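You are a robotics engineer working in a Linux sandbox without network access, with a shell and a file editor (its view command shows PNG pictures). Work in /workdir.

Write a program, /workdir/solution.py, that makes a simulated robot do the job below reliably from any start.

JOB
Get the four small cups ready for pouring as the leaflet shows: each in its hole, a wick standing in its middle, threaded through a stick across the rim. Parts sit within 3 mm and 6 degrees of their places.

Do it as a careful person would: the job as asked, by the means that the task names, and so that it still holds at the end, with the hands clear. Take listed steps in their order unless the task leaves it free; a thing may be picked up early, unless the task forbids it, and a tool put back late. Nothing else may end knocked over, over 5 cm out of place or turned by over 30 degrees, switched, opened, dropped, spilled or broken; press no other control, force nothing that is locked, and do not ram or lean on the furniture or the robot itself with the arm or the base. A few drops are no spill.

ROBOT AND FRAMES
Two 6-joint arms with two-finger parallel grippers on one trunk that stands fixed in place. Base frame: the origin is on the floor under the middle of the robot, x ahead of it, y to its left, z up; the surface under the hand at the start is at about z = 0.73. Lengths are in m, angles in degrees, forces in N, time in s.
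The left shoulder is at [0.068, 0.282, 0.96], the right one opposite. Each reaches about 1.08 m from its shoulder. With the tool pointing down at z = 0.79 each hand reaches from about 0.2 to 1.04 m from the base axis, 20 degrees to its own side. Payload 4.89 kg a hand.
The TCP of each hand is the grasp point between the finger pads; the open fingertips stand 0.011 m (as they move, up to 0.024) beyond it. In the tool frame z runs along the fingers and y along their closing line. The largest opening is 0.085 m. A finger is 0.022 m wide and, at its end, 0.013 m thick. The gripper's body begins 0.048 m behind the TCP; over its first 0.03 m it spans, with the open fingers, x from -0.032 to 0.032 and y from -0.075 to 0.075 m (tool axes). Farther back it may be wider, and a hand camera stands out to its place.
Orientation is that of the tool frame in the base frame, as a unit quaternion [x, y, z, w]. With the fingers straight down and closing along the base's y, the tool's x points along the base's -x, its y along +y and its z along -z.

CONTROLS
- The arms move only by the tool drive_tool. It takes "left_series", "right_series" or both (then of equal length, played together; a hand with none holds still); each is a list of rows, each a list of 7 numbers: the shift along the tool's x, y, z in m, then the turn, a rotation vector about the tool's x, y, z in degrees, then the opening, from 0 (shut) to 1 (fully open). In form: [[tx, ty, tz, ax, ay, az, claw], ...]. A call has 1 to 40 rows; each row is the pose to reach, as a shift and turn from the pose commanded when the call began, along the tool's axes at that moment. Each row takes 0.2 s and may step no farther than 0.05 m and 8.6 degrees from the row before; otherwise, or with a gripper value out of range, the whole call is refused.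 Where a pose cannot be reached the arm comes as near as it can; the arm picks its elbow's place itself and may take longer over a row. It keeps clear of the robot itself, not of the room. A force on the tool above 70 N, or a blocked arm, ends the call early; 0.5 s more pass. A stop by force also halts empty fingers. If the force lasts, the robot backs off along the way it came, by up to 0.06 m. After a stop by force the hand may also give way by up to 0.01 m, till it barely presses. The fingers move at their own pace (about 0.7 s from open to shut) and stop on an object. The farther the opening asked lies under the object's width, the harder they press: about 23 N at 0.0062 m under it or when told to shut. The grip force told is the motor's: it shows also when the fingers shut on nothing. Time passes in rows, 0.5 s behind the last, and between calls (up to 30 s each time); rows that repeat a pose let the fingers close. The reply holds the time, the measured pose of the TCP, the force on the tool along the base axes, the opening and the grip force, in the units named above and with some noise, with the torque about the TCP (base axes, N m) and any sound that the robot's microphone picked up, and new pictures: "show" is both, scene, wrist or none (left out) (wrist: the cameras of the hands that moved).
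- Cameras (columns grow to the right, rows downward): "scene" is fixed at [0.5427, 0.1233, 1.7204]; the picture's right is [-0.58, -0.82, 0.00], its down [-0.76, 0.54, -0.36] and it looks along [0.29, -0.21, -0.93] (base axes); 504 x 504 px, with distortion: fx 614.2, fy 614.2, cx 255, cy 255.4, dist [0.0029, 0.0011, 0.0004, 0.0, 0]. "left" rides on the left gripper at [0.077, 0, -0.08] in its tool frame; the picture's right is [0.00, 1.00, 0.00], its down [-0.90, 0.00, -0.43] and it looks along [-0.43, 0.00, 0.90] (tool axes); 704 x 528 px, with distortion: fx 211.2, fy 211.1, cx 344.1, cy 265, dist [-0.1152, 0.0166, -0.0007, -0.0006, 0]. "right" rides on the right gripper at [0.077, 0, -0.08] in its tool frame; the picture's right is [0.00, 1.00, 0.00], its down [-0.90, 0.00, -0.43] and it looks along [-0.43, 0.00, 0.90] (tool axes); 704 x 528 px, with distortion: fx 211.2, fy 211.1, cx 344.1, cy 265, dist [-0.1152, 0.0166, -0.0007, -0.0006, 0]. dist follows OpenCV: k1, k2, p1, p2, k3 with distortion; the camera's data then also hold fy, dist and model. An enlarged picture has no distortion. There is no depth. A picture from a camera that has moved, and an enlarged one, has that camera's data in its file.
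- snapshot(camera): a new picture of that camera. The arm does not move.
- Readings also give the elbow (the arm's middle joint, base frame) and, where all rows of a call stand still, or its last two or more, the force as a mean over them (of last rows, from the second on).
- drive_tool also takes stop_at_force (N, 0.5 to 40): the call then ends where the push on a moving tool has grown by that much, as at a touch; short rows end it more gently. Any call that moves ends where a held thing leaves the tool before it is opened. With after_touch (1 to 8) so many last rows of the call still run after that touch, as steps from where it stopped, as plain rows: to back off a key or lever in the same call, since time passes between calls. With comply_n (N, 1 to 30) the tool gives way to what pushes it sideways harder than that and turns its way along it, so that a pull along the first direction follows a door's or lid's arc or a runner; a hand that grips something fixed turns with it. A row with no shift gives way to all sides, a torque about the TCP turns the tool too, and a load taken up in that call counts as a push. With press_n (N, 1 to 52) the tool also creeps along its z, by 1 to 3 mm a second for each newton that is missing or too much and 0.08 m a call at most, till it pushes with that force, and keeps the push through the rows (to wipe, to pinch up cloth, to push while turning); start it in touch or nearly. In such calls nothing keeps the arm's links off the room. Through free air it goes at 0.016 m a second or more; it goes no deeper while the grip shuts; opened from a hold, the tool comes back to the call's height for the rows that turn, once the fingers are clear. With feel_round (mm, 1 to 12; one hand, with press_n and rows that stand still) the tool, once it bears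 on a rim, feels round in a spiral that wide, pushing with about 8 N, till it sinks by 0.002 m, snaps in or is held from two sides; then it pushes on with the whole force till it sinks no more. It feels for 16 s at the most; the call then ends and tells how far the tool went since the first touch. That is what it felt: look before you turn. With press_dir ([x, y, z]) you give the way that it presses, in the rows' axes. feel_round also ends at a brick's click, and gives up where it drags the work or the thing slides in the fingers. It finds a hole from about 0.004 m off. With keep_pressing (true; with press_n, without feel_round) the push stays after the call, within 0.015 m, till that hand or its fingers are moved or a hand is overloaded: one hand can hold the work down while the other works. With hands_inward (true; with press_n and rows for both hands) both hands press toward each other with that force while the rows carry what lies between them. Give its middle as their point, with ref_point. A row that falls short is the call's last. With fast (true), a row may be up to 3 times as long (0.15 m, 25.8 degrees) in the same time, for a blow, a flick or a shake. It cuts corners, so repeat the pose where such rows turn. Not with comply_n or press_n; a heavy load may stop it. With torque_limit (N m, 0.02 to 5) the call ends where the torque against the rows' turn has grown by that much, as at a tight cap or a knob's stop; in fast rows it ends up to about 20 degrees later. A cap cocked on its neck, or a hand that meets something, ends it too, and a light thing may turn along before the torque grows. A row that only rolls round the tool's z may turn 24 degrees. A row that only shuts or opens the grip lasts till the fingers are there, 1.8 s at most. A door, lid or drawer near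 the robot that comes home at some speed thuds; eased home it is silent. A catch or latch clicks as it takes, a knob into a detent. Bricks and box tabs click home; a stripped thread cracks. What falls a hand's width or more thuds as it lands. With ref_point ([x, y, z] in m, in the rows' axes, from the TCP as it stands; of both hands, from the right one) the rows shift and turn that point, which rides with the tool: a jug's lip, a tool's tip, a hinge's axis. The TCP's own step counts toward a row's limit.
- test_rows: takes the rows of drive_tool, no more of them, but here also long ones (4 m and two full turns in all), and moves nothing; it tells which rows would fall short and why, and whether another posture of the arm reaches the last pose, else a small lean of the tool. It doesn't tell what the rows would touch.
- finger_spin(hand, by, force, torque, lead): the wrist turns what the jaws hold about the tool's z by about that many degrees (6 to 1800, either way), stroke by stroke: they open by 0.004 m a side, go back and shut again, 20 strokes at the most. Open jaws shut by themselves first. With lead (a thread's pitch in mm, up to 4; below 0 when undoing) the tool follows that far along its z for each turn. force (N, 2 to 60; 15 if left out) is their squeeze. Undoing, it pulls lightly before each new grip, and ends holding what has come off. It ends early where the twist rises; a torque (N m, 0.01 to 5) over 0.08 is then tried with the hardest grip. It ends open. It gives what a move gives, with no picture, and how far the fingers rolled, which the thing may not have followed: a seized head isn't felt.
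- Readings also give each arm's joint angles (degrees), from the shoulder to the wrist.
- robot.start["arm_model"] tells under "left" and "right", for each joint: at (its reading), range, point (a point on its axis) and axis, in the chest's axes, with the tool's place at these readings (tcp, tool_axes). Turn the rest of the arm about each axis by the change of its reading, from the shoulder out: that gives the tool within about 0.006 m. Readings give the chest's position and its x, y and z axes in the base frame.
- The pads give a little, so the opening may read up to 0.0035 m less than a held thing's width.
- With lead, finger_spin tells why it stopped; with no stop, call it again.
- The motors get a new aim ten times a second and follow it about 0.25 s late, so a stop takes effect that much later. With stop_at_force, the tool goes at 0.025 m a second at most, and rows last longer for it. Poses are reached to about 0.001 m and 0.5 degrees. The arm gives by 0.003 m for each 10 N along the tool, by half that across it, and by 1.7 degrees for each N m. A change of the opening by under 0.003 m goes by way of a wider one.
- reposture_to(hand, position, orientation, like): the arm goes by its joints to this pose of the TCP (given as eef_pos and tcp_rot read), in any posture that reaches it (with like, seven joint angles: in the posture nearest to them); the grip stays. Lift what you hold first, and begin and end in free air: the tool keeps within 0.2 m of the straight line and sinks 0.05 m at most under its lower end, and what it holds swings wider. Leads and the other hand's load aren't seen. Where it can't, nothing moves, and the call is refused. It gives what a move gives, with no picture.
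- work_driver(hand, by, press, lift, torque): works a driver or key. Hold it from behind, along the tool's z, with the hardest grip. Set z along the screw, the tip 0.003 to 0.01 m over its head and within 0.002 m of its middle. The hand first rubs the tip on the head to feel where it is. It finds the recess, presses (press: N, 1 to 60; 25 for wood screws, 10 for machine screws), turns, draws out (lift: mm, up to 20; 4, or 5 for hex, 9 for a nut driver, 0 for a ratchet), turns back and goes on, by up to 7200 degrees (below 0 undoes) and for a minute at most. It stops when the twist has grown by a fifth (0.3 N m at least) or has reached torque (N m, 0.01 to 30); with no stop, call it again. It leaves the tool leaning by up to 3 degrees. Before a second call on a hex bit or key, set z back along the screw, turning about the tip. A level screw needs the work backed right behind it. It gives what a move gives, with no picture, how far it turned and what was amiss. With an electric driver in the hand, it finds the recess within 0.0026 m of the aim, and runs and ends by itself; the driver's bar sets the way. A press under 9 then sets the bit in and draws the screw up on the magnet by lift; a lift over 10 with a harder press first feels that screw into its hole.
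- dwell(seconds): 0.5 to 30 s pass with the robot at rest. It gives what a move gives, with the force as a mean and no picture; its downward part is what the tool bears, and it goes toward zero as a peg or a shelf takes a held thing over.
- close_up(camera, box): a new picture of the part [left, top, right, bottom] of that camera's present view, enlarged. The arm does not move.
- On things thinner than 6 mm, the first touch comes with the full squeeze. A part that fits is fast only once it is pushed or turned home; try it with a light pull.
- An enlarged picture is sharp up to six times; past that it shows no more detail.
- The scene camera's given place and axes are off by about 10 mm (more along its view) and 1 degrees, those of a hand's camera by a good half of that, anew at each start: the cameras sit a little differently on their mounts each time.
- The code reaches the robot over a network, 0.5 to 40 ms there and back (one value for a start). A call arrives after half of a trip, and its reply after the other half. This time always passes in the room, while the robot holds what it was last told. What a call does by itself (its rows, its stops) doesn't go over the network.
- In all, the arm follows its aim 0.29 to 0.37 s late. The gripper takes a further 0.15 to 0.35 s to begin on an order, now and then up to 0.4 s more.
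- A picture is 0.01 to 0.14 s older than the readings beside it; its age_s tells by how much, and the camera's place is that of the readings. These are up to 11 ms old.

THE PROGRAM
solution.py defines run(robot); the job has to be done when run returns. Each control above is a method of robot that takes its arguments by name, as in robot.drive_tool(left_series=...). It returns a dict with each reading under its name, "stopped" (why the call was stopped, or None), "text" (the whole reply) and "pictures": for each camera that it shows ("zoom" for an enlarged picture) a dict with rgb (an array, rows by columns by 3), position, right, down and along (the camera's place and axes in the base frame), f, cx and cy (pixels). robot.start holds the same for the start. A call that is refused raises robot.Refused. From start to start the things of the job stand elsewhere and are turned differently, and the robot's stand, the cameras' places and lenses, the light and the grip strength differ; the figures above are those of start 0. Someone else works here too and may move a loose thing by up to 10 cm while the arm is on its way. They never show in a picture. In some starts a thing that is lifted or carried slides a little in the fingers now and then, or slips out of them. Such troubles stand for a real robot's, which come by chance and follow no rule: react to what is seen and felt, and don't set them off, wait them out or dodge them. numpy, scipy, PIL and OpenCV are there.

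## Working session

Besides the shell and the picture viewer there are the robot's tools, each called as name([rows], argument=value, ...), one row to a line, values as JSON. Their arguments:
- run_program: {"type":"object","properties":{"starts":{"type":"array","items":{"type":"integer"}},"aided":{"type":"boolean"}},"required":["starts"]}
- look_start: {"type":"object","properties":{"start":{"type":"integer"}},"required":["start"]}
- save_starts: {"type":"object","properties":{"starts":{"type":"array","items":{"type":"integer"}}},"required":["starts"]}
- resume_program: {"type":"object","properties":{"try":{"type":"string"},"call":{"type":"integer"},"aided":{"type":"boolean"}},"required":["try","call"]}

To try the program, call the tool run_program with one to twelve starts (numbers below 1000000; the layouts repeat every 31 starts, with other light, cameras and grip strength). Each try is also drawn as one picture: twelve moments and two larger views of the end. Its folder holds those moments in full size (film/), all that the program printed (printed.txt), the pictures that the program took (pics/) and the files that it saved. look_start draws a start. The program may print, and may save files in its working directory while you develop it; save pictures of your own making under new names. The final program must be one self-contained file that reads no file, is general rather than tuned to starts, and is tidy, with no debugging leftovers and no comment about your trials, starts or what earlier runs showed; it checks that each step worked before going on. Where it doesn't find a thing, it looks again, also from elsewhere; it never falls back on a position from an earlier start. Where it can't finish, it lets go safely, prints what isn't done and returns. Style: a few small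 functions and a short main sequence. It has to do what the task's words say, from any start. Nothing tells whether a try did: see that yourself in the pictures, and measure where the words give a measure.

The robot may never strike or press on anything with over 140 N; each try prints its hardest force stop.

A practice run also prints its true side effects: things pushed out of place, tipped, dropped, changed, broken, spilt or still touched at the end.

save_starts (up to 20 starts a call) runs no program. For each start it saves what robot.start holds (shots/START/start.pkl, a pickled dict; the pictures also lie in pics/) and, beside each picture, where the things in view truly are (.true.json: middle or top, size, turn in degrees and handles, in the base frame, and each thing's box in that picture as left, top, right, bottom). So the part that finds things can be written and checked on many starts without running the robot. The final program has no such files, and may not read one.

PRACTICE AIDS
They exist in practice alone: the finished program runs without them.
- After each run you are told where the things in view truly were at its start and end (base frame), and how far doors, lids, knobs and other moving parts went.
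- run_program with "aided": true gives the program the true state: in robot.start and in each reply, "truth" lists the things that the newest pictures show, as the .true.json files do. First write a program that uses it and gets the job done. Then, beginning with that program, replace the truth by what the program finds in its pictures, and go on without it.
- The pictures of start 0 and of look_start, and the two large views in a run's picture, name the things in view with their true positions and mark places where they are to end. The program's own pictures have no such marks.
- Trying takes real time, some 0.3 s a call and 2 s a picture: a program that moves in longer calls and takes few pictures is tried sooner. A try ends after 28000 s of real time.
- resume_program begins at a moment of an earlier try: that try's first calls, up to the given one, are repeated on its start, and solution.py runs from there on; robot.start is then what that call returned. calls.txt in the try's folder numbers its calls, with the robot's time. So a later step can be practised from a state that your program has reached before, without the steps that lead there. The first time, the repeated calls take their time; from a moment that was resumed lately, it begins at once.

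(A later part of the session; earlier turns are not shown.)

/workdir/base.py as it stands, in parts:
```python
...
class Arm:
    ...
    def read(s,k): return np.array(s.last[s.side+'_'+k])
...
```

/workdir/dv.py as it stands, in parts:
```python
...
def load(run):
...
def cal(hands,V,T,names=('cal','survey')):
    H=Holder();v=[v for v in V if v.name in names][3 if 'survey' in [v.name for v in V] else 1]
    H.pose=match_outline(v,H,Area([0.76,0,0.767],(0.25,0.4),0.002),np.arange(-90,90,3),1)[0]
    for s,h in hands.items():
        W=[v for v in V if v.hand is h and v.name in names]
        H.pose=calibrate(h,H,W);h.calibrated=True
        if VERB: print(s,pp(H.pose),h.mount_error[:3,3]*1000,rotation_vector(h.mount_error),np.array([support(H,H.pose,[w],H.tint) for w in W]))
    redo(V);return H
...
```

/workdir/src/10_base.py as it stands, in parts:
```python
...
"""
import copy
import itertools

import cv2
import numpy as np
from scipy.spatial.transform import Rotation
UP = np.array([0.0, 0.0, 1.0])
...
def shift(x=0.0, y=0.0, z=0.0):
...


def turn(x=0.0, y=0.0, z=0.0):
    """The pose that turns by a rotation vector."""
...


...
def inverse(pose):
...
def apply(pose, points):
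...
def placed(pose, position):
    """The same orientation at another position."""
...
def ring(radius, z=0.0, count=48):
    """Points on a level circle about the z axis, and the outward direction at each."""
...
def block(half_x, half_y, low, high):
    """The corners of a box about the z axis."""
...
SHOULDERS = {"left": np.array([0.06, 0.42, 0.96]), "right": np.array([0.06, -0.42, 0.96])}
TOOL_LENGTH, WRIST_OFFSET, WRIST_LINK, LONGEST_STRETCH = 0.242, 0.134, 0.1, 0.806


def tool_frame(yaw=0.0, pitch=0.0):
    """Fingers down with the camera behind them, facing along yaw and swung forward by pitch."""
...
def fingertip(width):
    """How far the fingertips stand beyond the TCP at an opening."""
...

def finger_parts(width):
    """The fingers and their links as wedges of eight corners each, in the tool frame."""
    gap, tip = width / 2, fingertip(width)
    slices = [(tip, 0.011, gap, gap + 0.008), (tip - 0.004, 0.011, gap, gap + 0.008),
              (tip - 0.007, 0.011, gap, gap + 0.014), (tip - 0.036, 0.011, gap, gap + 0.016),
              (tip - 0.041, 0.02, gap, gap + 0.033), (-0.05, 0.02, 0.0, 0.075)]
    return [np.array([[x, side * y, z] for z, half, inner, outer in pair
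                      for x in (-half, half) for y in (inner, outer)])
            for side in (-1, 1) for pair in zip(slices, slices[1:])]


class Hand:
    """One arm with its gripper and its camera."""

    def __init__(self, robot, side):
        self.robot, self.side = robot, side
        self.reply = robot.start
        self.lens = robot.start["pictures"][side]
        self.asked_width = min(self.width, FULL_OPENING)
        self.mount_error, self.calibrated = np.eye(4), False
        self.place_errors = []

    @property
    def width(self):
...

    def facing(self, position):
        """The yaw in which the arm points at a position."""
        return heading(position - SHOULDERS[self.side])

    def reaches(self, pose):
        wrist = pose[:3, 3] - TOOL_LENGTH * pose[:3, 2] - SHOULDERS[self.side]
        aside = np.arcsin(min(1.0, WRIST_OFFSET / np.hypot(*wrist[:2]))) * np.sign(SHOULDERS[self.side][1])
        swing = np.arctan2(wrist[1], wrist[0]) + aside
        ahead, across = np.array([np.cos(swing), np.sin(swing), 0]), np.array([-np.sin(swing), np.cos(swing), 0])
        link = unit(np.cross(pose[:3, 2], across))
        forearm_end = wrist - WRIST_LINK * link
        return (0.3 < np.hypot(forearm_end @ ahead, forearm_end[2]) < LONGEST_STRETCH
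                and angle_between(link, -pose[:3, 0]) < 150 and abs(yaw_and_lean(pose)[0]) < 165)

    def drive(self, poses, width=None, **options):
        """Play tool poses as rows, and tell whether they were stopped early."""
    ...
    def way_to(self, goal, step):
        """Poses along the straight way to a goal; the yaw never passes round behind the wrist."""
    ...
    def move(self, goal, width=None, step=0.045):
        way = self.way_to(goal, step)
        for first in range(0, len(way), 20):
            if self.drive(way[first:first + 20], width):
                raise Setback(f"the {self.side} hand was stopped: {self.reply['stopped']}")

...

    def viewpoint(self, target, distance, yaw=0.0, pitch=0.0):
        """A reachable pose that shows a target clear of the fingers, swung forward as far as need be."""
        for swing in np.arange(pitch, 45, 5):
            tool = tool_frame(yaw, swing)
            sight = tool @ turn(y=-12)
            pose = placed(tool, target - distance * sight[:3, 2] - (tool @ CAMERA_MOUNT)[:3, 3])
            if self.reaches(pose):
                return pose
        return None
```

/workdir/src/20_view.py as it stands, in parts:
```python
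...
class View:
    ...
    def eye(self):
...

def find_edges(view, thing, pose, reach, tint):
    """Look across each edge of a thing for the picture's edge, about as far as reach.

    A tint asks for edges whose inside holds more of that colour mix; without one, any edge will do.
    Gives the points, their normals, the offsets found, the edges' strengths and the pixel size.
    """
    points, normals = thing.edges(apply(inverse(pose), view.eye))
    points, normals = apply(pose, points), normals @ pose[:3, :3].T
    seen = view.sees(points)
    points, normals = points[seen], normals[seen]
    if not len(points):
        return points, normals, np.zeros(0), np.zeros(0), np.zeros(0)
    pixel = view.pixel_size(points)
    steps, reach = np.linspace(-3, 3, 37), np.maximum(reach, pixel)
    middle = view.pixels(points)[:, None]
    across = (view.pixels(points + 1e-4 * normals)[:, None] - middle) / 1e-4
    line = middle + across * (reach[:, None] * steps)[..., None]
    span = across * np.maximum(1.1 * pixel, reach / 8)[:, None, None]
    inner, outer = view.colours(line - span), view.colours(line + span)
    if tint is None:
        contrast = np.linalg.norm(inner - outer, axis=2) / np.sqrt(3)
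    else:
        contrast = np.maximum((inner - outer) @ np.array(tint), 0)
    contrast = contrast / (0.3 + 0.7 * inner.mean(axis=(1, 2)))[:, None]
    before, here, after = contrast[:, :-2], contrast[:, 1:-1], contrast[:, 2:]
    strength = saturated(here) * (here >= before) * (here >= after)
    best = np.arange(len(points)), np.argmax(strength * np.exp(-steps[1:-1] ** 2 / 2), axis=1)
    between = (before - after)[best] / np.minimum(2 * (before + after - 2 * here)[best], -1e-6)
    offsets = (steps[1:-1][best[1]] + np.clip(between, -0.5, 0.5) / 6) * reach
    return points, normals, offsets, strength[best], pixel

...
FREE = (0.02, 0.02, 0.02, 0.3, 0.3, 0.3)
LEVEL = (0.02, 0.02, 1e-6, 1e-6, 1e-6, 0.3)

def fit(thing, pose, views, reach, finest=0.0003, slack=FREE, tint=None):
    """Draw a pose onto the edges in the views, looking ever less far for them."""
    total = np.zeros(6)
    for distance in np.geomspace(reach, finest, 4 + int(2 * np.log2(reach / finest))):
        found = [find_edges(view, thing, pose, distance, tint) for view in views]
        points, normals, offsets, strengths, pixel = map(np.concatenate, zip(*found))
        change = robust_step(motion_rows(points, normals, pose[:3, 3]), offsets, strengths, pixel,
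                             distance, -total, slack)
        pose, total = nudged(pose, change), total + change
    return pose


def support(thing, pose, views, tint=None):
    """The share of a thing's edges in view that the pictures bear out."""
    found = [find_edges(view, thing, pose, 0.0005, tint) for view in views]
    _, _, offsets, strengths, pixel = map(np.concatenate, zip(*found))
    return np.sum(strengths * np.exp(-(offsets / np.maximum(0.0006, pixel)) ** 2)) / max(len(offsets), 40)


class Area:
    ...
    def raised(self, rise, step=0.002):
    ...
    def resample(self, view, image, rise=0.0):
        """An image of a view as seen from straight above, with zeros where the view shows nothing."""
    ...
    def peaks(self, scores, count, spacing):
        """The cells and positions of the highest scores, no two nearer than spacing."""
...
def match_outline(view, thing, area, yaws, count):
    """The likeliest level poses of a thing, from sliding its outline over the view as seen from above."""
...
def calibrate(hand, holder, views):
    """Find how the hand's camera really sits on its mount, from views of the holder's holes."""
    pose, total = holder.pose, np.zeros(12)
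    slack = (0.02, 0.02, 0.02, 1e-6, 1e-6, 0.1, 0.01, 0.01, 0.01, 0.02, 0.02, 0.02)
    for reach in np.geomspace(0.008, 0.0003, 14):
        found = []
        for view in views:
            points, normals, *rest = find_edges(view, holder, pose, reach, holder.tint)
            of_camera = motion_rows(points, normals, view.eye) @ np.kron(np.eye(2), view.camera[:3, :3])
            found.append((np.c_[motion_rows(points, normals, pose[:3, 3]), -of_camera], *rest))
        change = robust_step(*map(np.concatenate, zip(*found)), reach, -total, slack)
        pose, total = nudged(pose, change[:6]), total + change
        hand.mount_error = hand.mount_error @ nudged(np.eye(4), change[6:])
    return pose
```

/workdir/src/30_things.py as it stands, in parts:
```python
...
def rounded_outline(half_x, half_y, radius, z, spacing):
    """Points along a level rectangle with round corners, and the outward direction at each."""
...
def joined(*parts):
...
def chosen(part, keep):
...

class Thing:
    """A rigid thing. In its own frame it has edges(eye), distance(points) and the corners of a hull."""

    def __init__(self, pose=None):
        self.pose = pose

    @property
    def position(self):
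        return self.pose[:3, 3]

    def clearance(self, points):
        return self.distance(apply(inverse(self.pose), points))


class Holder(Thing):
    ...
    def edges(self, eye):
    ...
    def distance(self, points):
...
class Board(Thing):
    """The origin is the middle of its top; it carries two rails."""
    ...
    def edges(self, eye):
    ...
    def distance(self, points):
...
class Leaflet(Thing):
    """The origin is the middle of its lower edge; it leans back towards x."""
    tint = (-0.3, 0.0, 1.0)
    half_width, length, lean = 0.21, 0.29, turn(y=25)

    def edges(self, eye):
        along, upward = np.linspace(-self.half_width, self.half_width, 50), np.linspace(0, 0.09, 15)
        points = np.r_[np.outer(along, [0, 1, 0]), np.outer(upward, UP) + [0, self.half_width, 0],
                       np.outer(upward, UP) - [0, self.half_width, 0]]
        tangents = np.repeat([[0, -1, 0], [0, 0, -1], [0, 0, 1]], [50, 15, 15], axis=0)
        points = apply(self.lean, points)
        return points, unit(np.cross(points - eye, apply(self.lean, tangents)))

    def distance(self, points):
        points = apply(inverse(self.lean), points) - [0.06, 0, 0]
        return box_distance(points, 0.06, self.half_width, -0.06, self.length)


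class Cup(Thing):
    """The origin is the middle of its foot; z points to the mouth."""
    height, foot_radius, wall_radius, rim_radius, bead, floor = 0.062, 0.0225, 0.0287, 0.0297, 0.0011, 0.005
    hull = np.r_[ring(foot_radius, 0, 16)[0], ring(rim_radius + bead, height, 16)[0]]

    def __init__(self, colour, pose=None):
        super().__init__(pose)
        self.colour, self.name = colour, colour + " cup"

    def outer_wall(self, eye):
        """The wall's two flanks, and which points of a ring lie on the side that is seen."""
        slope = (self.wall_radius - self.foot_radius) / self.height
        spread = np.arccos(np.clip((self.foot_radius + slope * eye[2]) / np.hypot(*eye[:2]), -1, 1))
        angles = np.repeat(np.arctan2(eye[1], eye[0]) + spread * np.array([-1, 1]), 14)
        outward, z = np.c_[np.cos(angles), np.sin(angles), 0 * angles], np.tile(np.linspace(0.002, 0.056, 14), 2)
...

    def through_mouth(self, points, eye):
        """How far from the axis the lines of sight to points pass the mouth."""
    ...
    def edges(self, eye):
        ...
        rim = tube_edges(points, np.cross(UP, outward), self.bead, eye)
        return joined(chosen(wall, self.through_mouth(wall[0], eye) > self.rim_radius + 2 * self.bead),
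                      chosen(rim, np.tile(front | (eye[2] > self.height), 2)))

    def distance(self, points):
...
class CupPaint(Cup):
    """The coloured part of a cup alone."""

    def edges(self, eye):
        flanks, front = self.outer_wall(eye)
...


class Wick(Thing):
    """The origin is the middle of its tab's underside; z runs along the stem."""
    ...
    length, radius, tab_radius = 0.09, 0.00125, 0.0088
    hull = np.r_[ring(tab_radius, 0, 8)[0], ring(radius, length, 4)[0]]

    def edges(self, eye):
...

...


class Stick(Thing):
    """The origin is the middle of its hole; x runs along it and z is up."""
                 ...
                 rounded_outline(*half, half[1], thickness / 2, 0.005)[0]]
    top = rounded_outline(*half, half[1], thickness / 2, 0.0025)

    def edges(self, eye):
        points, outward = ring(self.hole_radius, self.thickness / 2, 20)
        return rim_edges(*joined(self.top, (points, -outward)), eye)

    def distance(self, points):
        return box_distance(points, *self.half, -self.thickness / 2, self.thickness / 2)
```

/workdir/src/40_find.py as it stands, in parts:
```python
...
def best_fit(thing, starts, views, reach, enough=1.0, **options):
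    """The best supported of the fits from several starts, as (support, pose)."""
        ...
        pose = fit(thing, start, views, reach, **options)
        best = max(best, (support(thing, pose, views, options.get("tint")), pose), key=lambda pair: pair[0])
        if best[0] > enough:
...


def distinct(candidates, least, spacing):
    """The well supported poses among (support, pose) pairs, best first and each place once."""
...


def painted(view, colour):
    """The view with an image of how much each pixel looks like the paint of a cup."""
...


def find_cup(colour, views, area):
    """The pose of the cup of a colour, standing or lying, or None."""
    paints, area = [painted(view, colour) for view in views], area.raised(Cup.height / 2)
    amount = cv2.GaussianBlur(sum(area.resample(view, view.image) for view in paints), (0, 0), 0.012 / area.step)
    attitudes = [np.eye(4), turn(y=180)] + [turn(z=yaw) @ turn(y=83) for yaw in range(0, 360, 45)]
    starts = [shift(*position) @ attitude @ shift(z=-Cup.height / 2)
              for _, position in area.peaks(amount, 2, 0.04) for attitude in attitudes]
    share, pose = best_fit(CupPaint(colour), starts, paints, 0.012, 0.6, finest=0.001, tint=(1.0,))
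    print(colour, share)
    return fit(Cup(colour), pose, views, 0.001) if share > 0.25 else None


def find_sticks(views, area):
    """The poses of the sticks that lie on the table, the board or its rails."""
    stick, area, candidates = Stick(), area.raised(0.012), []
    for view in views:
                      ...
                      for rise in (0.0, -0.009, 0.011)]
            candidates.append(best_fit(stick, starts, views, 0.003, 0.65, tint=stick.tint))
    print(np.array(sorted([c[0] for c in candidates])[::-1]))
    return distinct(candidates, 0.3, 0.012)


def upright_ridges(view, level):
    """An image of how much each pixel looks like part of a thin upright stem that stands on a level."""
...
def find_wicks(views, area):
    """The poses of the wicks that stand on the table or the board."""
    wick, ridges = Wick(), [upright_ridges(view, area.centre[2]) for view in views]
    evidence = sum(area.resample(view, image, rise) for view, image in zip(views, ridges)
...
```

```bash
cd /workdir && python3 - <<'E'
s=open('src/10_base.py').read()
s=s.replace("import copy\nimport itertools\n","import copy\nimport functools\nimport itertools\nfrom collections import namedtuple\n")
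s=s.replace("TOOL_LENGTH, WRIST_OFFSET, WRIST_LINK, LONGEST_STRETCH = 0.242, 0.134, 0.1, 0.806\n",
"TOOL_LENGTH, WRIST_OFFSET, WRIST_LINK, LONGEST_STRETCH, DEEPEST_DIP = 0.242, 0.134, 0.1, 0.806, 0.05\n")
s=s.replace('''def finger_parts(width):''','''def finger_parts(width):''')
a=s.index('class Hand:')
s=s[:a]+'''def skin(corners, spacing):
    """Points all over the faces of a wedge or box of eight corners."""
    points = corners.reshape(2, 2, 2, 3)
    for axis in range(3):
        count = int(np.linalg.norm(np.diff(points, axis=axis), axis=-1).max() / spacing) + 2
        points = np.linspace(points.take(0, axis), points.take(1, axis), count, axis=axis)
    on_face = np.ones(points.shape[:3], bool)
    on_face[1:-1, 1:-1, 1:-1] = False
    return points[on_face]


GRIPPER_BODY = np.r_[skin(block(0.036, 0.078, -0.08, -0.047), 0.02), skin(block(0.045, 0.045, -0.17, -0.08), 0.045),
                     skin(block(0.04, 0.03, -0.12, -0.062) + [0.068, 0, 0], 0.02),
                     skin(block(0.06, 0.06, -0.3, -0.17), 0.065)]


@functools.cache
def gripper_points(width):
    fingers = [skin(part, 0.0058 if part[:, 2].min() > -0.03 else 0.02) for part in finger_parts(width)]
    return np.unique(np.concatenate([*fingers, GRIPPER_BODY]).round(5), axis=0)


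'''+s[a:]
s=s.replace('''        return (0.3 < np.hypot(forearm_end @ ahead, forearm_end[2]) < LONGEST_STRETCH
''','''        return (0.3 < np.hypot(forearm_end @ ahead, forearm_end[2]) < LONGEST_STRETCH and forearm_end[2] > -DEEPEST_DIP
''')
s=s.replace('''        way = self.way_to(goal, step)
        for first in range(0, len(way), 20):
            if self.drive(way[first:first + 20], width):
''','''        """Go to a goal and come to rest there."""
        way = self.way_to(goal, step)
        for first in range(0, len(way), 38):
            rows = way[first:first + 38]
            if self.drive(rows + rows[-1:] * 2, width):
''')
a=s.index('\n    def viewpoint')
s=s[:a]
s=s.replace('''        self.place_errors = []
''','''        self.place_errors = []
        self.load, self.load_in_tool = None, None
''')
s=s.replace('''    def facing(self''','''    @property
    def outline(self):
        """Points on the gripper and on what it holds, in the tool frame."""
        points = gripper_points(round(self.asked_width, 3))
        return points if self.load is None else np.r_[points, apply(self.load_in_tool, self.load.hull)]

    def facing(self''')
open('src/10_base.py','w').write(s)

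s=open('src/30_things.py').read()
s=s.replace('''class Thing:
    """A rigid thing. In its own frame it has edges(eye), distance(points) and the corners of a hull."""
''','''Grip = namedtuple("Grip", "tool opening squeeze cost")
ALL_ROUND = [turn(z=angle) for angle in range(0, 360, 15)]


def both_ways(*angles):
    return sorted({sign * angle for angle in angles for sign in (1, -1)}, key=abs)


class Thing:
    """A rigid thing. In its own frame it has edges(eye), distance(points) and points on its hull.

    A loose thing also has grips, the spins that leave it looking the same, the attitudes in which it rests,
    and the height over its place at which it is still free of it (entry).
    """
    tint = None
''')
s=s.replace('''    def clearance(self, points):
        return self.distance(apply(inverse(self.pose), points))
''','''    @property
    def body(self):
        return apply(self.pose, self.hull)

    def clearance(self, points):
        return self.distance((points - self.position) @ self.pose[:3, :3])
''')
s=s.replace('''    hull = np.r_[ring(foot_radius, 0, 16)[0], ring(rim_radius + bead, height, 16)[0]]

''','''    hull = np.r_[ring(foot_radius, 0, 16)[0], ring(rim_radius + bead, height, 16)[0]]
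    spins, entry, firm_width, narrowing = ALL_ROUND, 0.03, 0.057, 1.0
    attitudes = [np.eye(4)] + [turn(z=yaw) @ turn(y=84) for yaw in range(0, 360, 30)]
    grips = [Grip(shift(z=0.062) @ tool_frame(0, swing), 0.073, 0.052, abs(swing) / 30)
             for swing in both_ways(0, 10, 20, 30)]
    grips += [Grip(shift(z=0.056) @ tool_frame(0, swing), 0.076, 0.051, abs(swing) / 30)
              for swing in both_ways(38, 45, 60, 75, 90, 105, 115)]
    grips += [Grip(shift(z=0.04) @ tool_frame(0, swing), 0.076, 0.049, 5) for swing in both_ways(90, 105, 120, 135)]

''')
s=s.replace('''        return joined(chosen(wall, self.through_mouth(wall[0], eye) > self.rim_radius + 2 * self.bead),
                      chosen(rim, np.tile(front | (eye[2] > self.height), 2)))
''','''        points, normals = joined(chosen(wall, self.through_mouth(wall[0], eye) > self.rim_radius + 2 * self.bead),
                                 chosen(rim, np.tile(front | (eye[2] > self.height), 2)))
        return points * [1, self.narrowing, 1], normals
''')
s=s.replace('''    hull = np.r_[ring(tab_radius, 0, 8)[0], ring(radius, length, 4)[0]]
''','''    hull = np.r_[ring(tab_radius, 0, 8)[0], ring(radius, length / 2, 4)[0], ring(radius, length, 4)[0]]
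    spins, entry, attitudes = ALL_ROUND, 0.066, [np.eye(4)]
    grips = [Grip(shift(z=0.09) @ tool_frame(0, swing), 0.018, 0.0, abs(swing) / 30)
             for swing in both_ways(0, 10, 20, 28, 36)]
''')
s=s.replace('''class Stick(Thing):''','''def tip_grip(point, swing, opening, squeeze, cost):
    """A grip that brings the lowest part of the fingertips to a point."""
    tool = tool_frame(0, swing)
    lowest = np.array([0.011 * np.sign(swing), 0, fingertip(opening)])
    return Grip(placed(tool, point - apply(tool, lowest)), opening, squeeze, cost)


class Stick(Thing):''')
s=s.replace('''    top = rounded_outline(*half, half[1], thickness / 2, 0.0025)
''','''    top = rounded_outline(*half, half[1], thickness / 2, 0.0025)
    spins, entry = [np.eye(4), turn(z=180)], 0.042
    attitudes = [turn(z=yaw) for yaw in (0, 30, -30, 60, -60, 90)]
    grips = [tip_grip(np.array([along, 0, -depth]), swing, opening, 0.012,
                      abs(swing) / 20 + abs(along) / 0.025 + (0.004 - depth) * 100 + (0.028 - opening) * 60)
             for along in both_ways(0, 0.01, 0.02, 0.03, 0.038) for swing in both_ways(0, 8, 16, 24, 32)
             for depth in (0.004, 0.0015) for opening in (0.028, 0.023)]
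''')
open('src/30_things.py','w').write(s)

s=open('src/40_find.py').read()
a=s.index('def distinct');b=s.index('def painted')
s=s[:a]+'''def distinct(kind, candidates, least):
    """Things at the well supported poses among (support, pose) pairs; no two fill the same room."""
    things = []
    for share, pose in sorted(candidates, key=lambda pair: -pair[0]):
        thing = kind(pose)
        if share > least and all(np.mean(other.clearance(thing.body) < 0.005) < 0.3 for other in things):
            things.append(thing)
    return things


'''+s[b:]
a=s.index('def find_cup');b=s.index('def find_sticks')
s=s[:a]+'''def find_cup(colour, views, area):
    """The cup of a colour, standing or lying, or None."""
    paints, area = [painted(view, colour) for view in views], area.raised(Cup.height / 2)
    plans = [cv2.GaussianBlur(area.resample(view, view.image), (0, 0), 0.012 / area.step) for view in paints]
    attitudes = Cup.attitudes + [turn(y=180)]
    for cell, position in area.peaks(sum(plans), 3, 0.04):
        telling = np.argsort([-plan[cell] for plan in plans])[:5]
        starts = [shift(*position) @ attitude @ shift(z=-Cup.height / 2) for attitude in attitudes]
        share, pose = best_fit(CupPaint(colour), starts, [paints[k] for k in telling], 0.012, 0.65, finest=0.001)
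        if share > 0.35:
            return Cup(colour, fit(Cup(colour), pose, [views[k] for k in telling], 0.001))
    return None


'''+s[b:]
s=s.replace("(support(thing, pose, views, options.get(\"tint\")), pose)","(support(thing, pose, views), pose)")
s=s.replace("0.003, 0.65, tint=stick.tint))","0.003, 0.65))").replace("    print(np.array(sorted([c[0] for c in candidates])[::-1]))\n    return distinct(candidates, 0.3, 0.012)","    return distinct(Stick, candidates, 0.55)")
s=s.replace('"""The poses of the sticks that','"""The sticks that').replace('"""The poses of the wicks that','"""The wicks that')
a=s.index('    wick, ridges = Wick()')
s=s[:a]+'''    wick, rises = Wick(), np.linspace(0.015, Wick.length - 0.003, 16)
    ridges = [upright_ridges(view, area.centre[2]) for view in views]
    shown = sum(np.sqrt(np.mean([area.resample(view, image, rise) for rise in rises], axis=0))
                for view, image in zip(views, ridges))
    looks = sum(area.resample(view, np.float32(view.clear), wick.length / 2) for view in views)
    candidates = [best_fit(wick, [shift(*position + rise * UP) for rise in (Board.height, 0)], views, 0.001, 0.55,
                           slack=(0.01, 0.01, 0.001, 0.03, 0.03, 0.03))
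                  for _, position in area.peaks(shown / (looks + 1), 12, 0.012)]
    return distinct(Wick, candidates, 0.45)


def find_level(thing, lookouts, views, area, reach, slack=LEVEL):
    """The best supported pose of a big thing that stands level in an area, as (support, pose)."""
    starts = [pose for view in lookouts for pose in match_outline(view, thing, area, np.arange(-45, 46, 2), 2)]
    return best_fit(thing, starts, views, reach, slack=slack)
'''
open('src/40_find.py','w').write(s)

s=open('src/20_view.py').read()
s=s.replace("def find_edges(view, thing, pose, reach, tint):","def find_edges(view, thing, pose, reach):")
s=s.replace("A tint asks for edges","A thing's tint asks for edges")
s=s.replace("    if tint is None:","    if thing.tint is None:").replace("@ np.array(tint)","@ np.array(thing.tint)")
s=s.replace(", slack=FREE, tint=None)",", slack=FREE)").replace("distance, tint)","distance)").replace("views, tint=None)","views)").replace("0.0005, tint)","0.0005)").replace("reach, holder.tint)","reach)")
open('src/20_view.py','w').write(s)
s=open('src/30_things.py').read()
s=s.replace('''    """The coloured part of a cup alone."""
''','''    """The coloured part of a cup alone."""
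    tint = (1.0,)
''').replace("lean = 0.21, 0.29, turn(y=25)","lean = 0.21, 0.32, turn(y=35)")
open('src/30_things.py','w').write(s)
s=open('dv.py').read()
s=s.replace("support(H,H.pose,[w],H.tint)","support(H,H.pose,[w])")
open('dv.py','w').write(s)
E
grep -n "stick" explore.py | head -20; sed -n '/def run/,$p' explore.py | tail -32
```

```text
15:    # stick flat on the table at (0.927,-0.177) is near the leaflet; take the one at (0.672,-0.24), yaw 162, tilt 9
18:    R.go(s+[0,0,0.07],Q,w=0.03);r=R.zoom([270,210,420,330],'stick');show(r,'stick',s)
19:    R.go(s+[0,0,0.032],Q);R.move(s+[0,0,0.0215],step=0.002,stop_at_force=2,tag='down');r=R.zoom([270,230,420,370],'stick')
21:    R.move(s+[0,0,0.10]);r=R.zoom([270,230,420,370],'stickhand');show(r,'stick',s)
23:    R.move([0.68,-0.2,0.89],down());R.go([h[0],h[1]-0.03,0.88],down());r=R.zoom([270,230,420,370],'stickhand');show(r,'stick',h)
24:    R.go([*h,0.872]);r=R.zoom([305,270,385,350],'stickhand');show(r,'stick',h)
25:    R.move([*h,0.855],step=0.002,stop_at_force=2,tag='thread');r=R.zoom([305,270,385,350],'thread');show(r,'stick',h);show(r,'wick',h)
26:    R.move([*h,0.825],step=0.002,stop_at_force=2,tag='thread');r=R.zoom([270,230,420,370],'thread');show(r,'stick',h);show(r,'wick',h)
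27:    R.move(w=0.028,hold=3);R.move([*h,0.88]);r=R.zoom([270,210,420,330],'done');show(r,'stick',h);show(r,'wick',h)
def run(robot):
    t0=time.time()
    R=Arm(robot,'right')
    R.move([0.70,-0.25,0.88],down(),w=0.03)
    def raw(d,n=1,hold=0,**kw):
        d=DOWN.inv().apply(np.array(d)/1000)
        rows=[[*map(float,d*i/n),0,0,0,0.03/0.085] for i in range(1,n+1)];rows+=[rows[-1]]*hold
        R.last=robot.drive_tool(right_series=rows,**kw)
    p0=R.p;c=np.zeros(3)
    seq=[((0,0,0),1,4)]+[((0.4,0,0),1,0)]*3+[((-0.4,0,0),1,0)]*4+[((0,0.4,0),1,0)]*3+[((0,-0.4,0),1,0)]*4+[((0,0,-2),1,0)]*4+[((0,0,0),1,4),((0,0,-20),10,0),((0,0,0),1,4),((0,0,20),1,0),((0,0,0),1,4),((0,0,-20),1,0),((0,0,0),1,4)]
    for d,n,h in seq:
        raw(d,n,h);c+=d
        print(d,n,h,'err',np.round((R.p-p0)*1000-c,1),R.read('joint angles'),R.last['clock'])
    print('real',time.time()-t0)
    # stick flat on the table at (0.927,-0.177) is near the leaflet; take the one at (0.672,-0.24), yaw 162, tilt 9
    s=np.array([0.672,-0.24,0.739])
    Q=down(-18)
    R.go(s+[0,0,0.07],Q,w=0.03);r=R.zoom([270,210,420,330],'stick');show(r,'stick',s)
    R.go(s+[0,0,0.032],Q);R.move(s+[0,0,0.0215],step=0.002,stop_at_force=2,tag='down');r=R.zoom([270,230,420,370],'stick')
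    R.move(w=0.013,hold=4,tag='grip')
    R.move(s+[0,0,0.10]);r=R.zoom([270,230,420,370],'stickhand');show(r,'stick',s)
    h=np.array([0.738,-0.044])
    R.move([0.68,-0.2,0.89],down());R.go([h[0],h[1]-0.03,0.88],down());r=R.zoom([270,230,420,370],'stickhand');show(r,'stick',h)
    R.go([*h,0.872]);r=R.zoom([305,270,385,350],'stickhand');show(r,'stick',h)
    R.move([*h,0.855],step=0.002,stop_at_force=2,tag='thread');r=R.zoom([305,270,385,350],'thread');show(r,'stick',h);show(r,'wick',h)
    R.move([*h,0.825],step=0.002,stop_at_force=2,tag='thread');r=R.zoom([270,230,420,370],'thread');show(r,'stick',h);show(r,'wick',h)
    R.move(w=0.028,hold=3);R.move([*h,0.88]);r=R.zoom([270,210,420,330],'done');show(r,'stick',h);show(r,'wick',h)
    pickle.dump(LOG,open('log.pkl','wb'))
    print('real',time.time()-t0)
```

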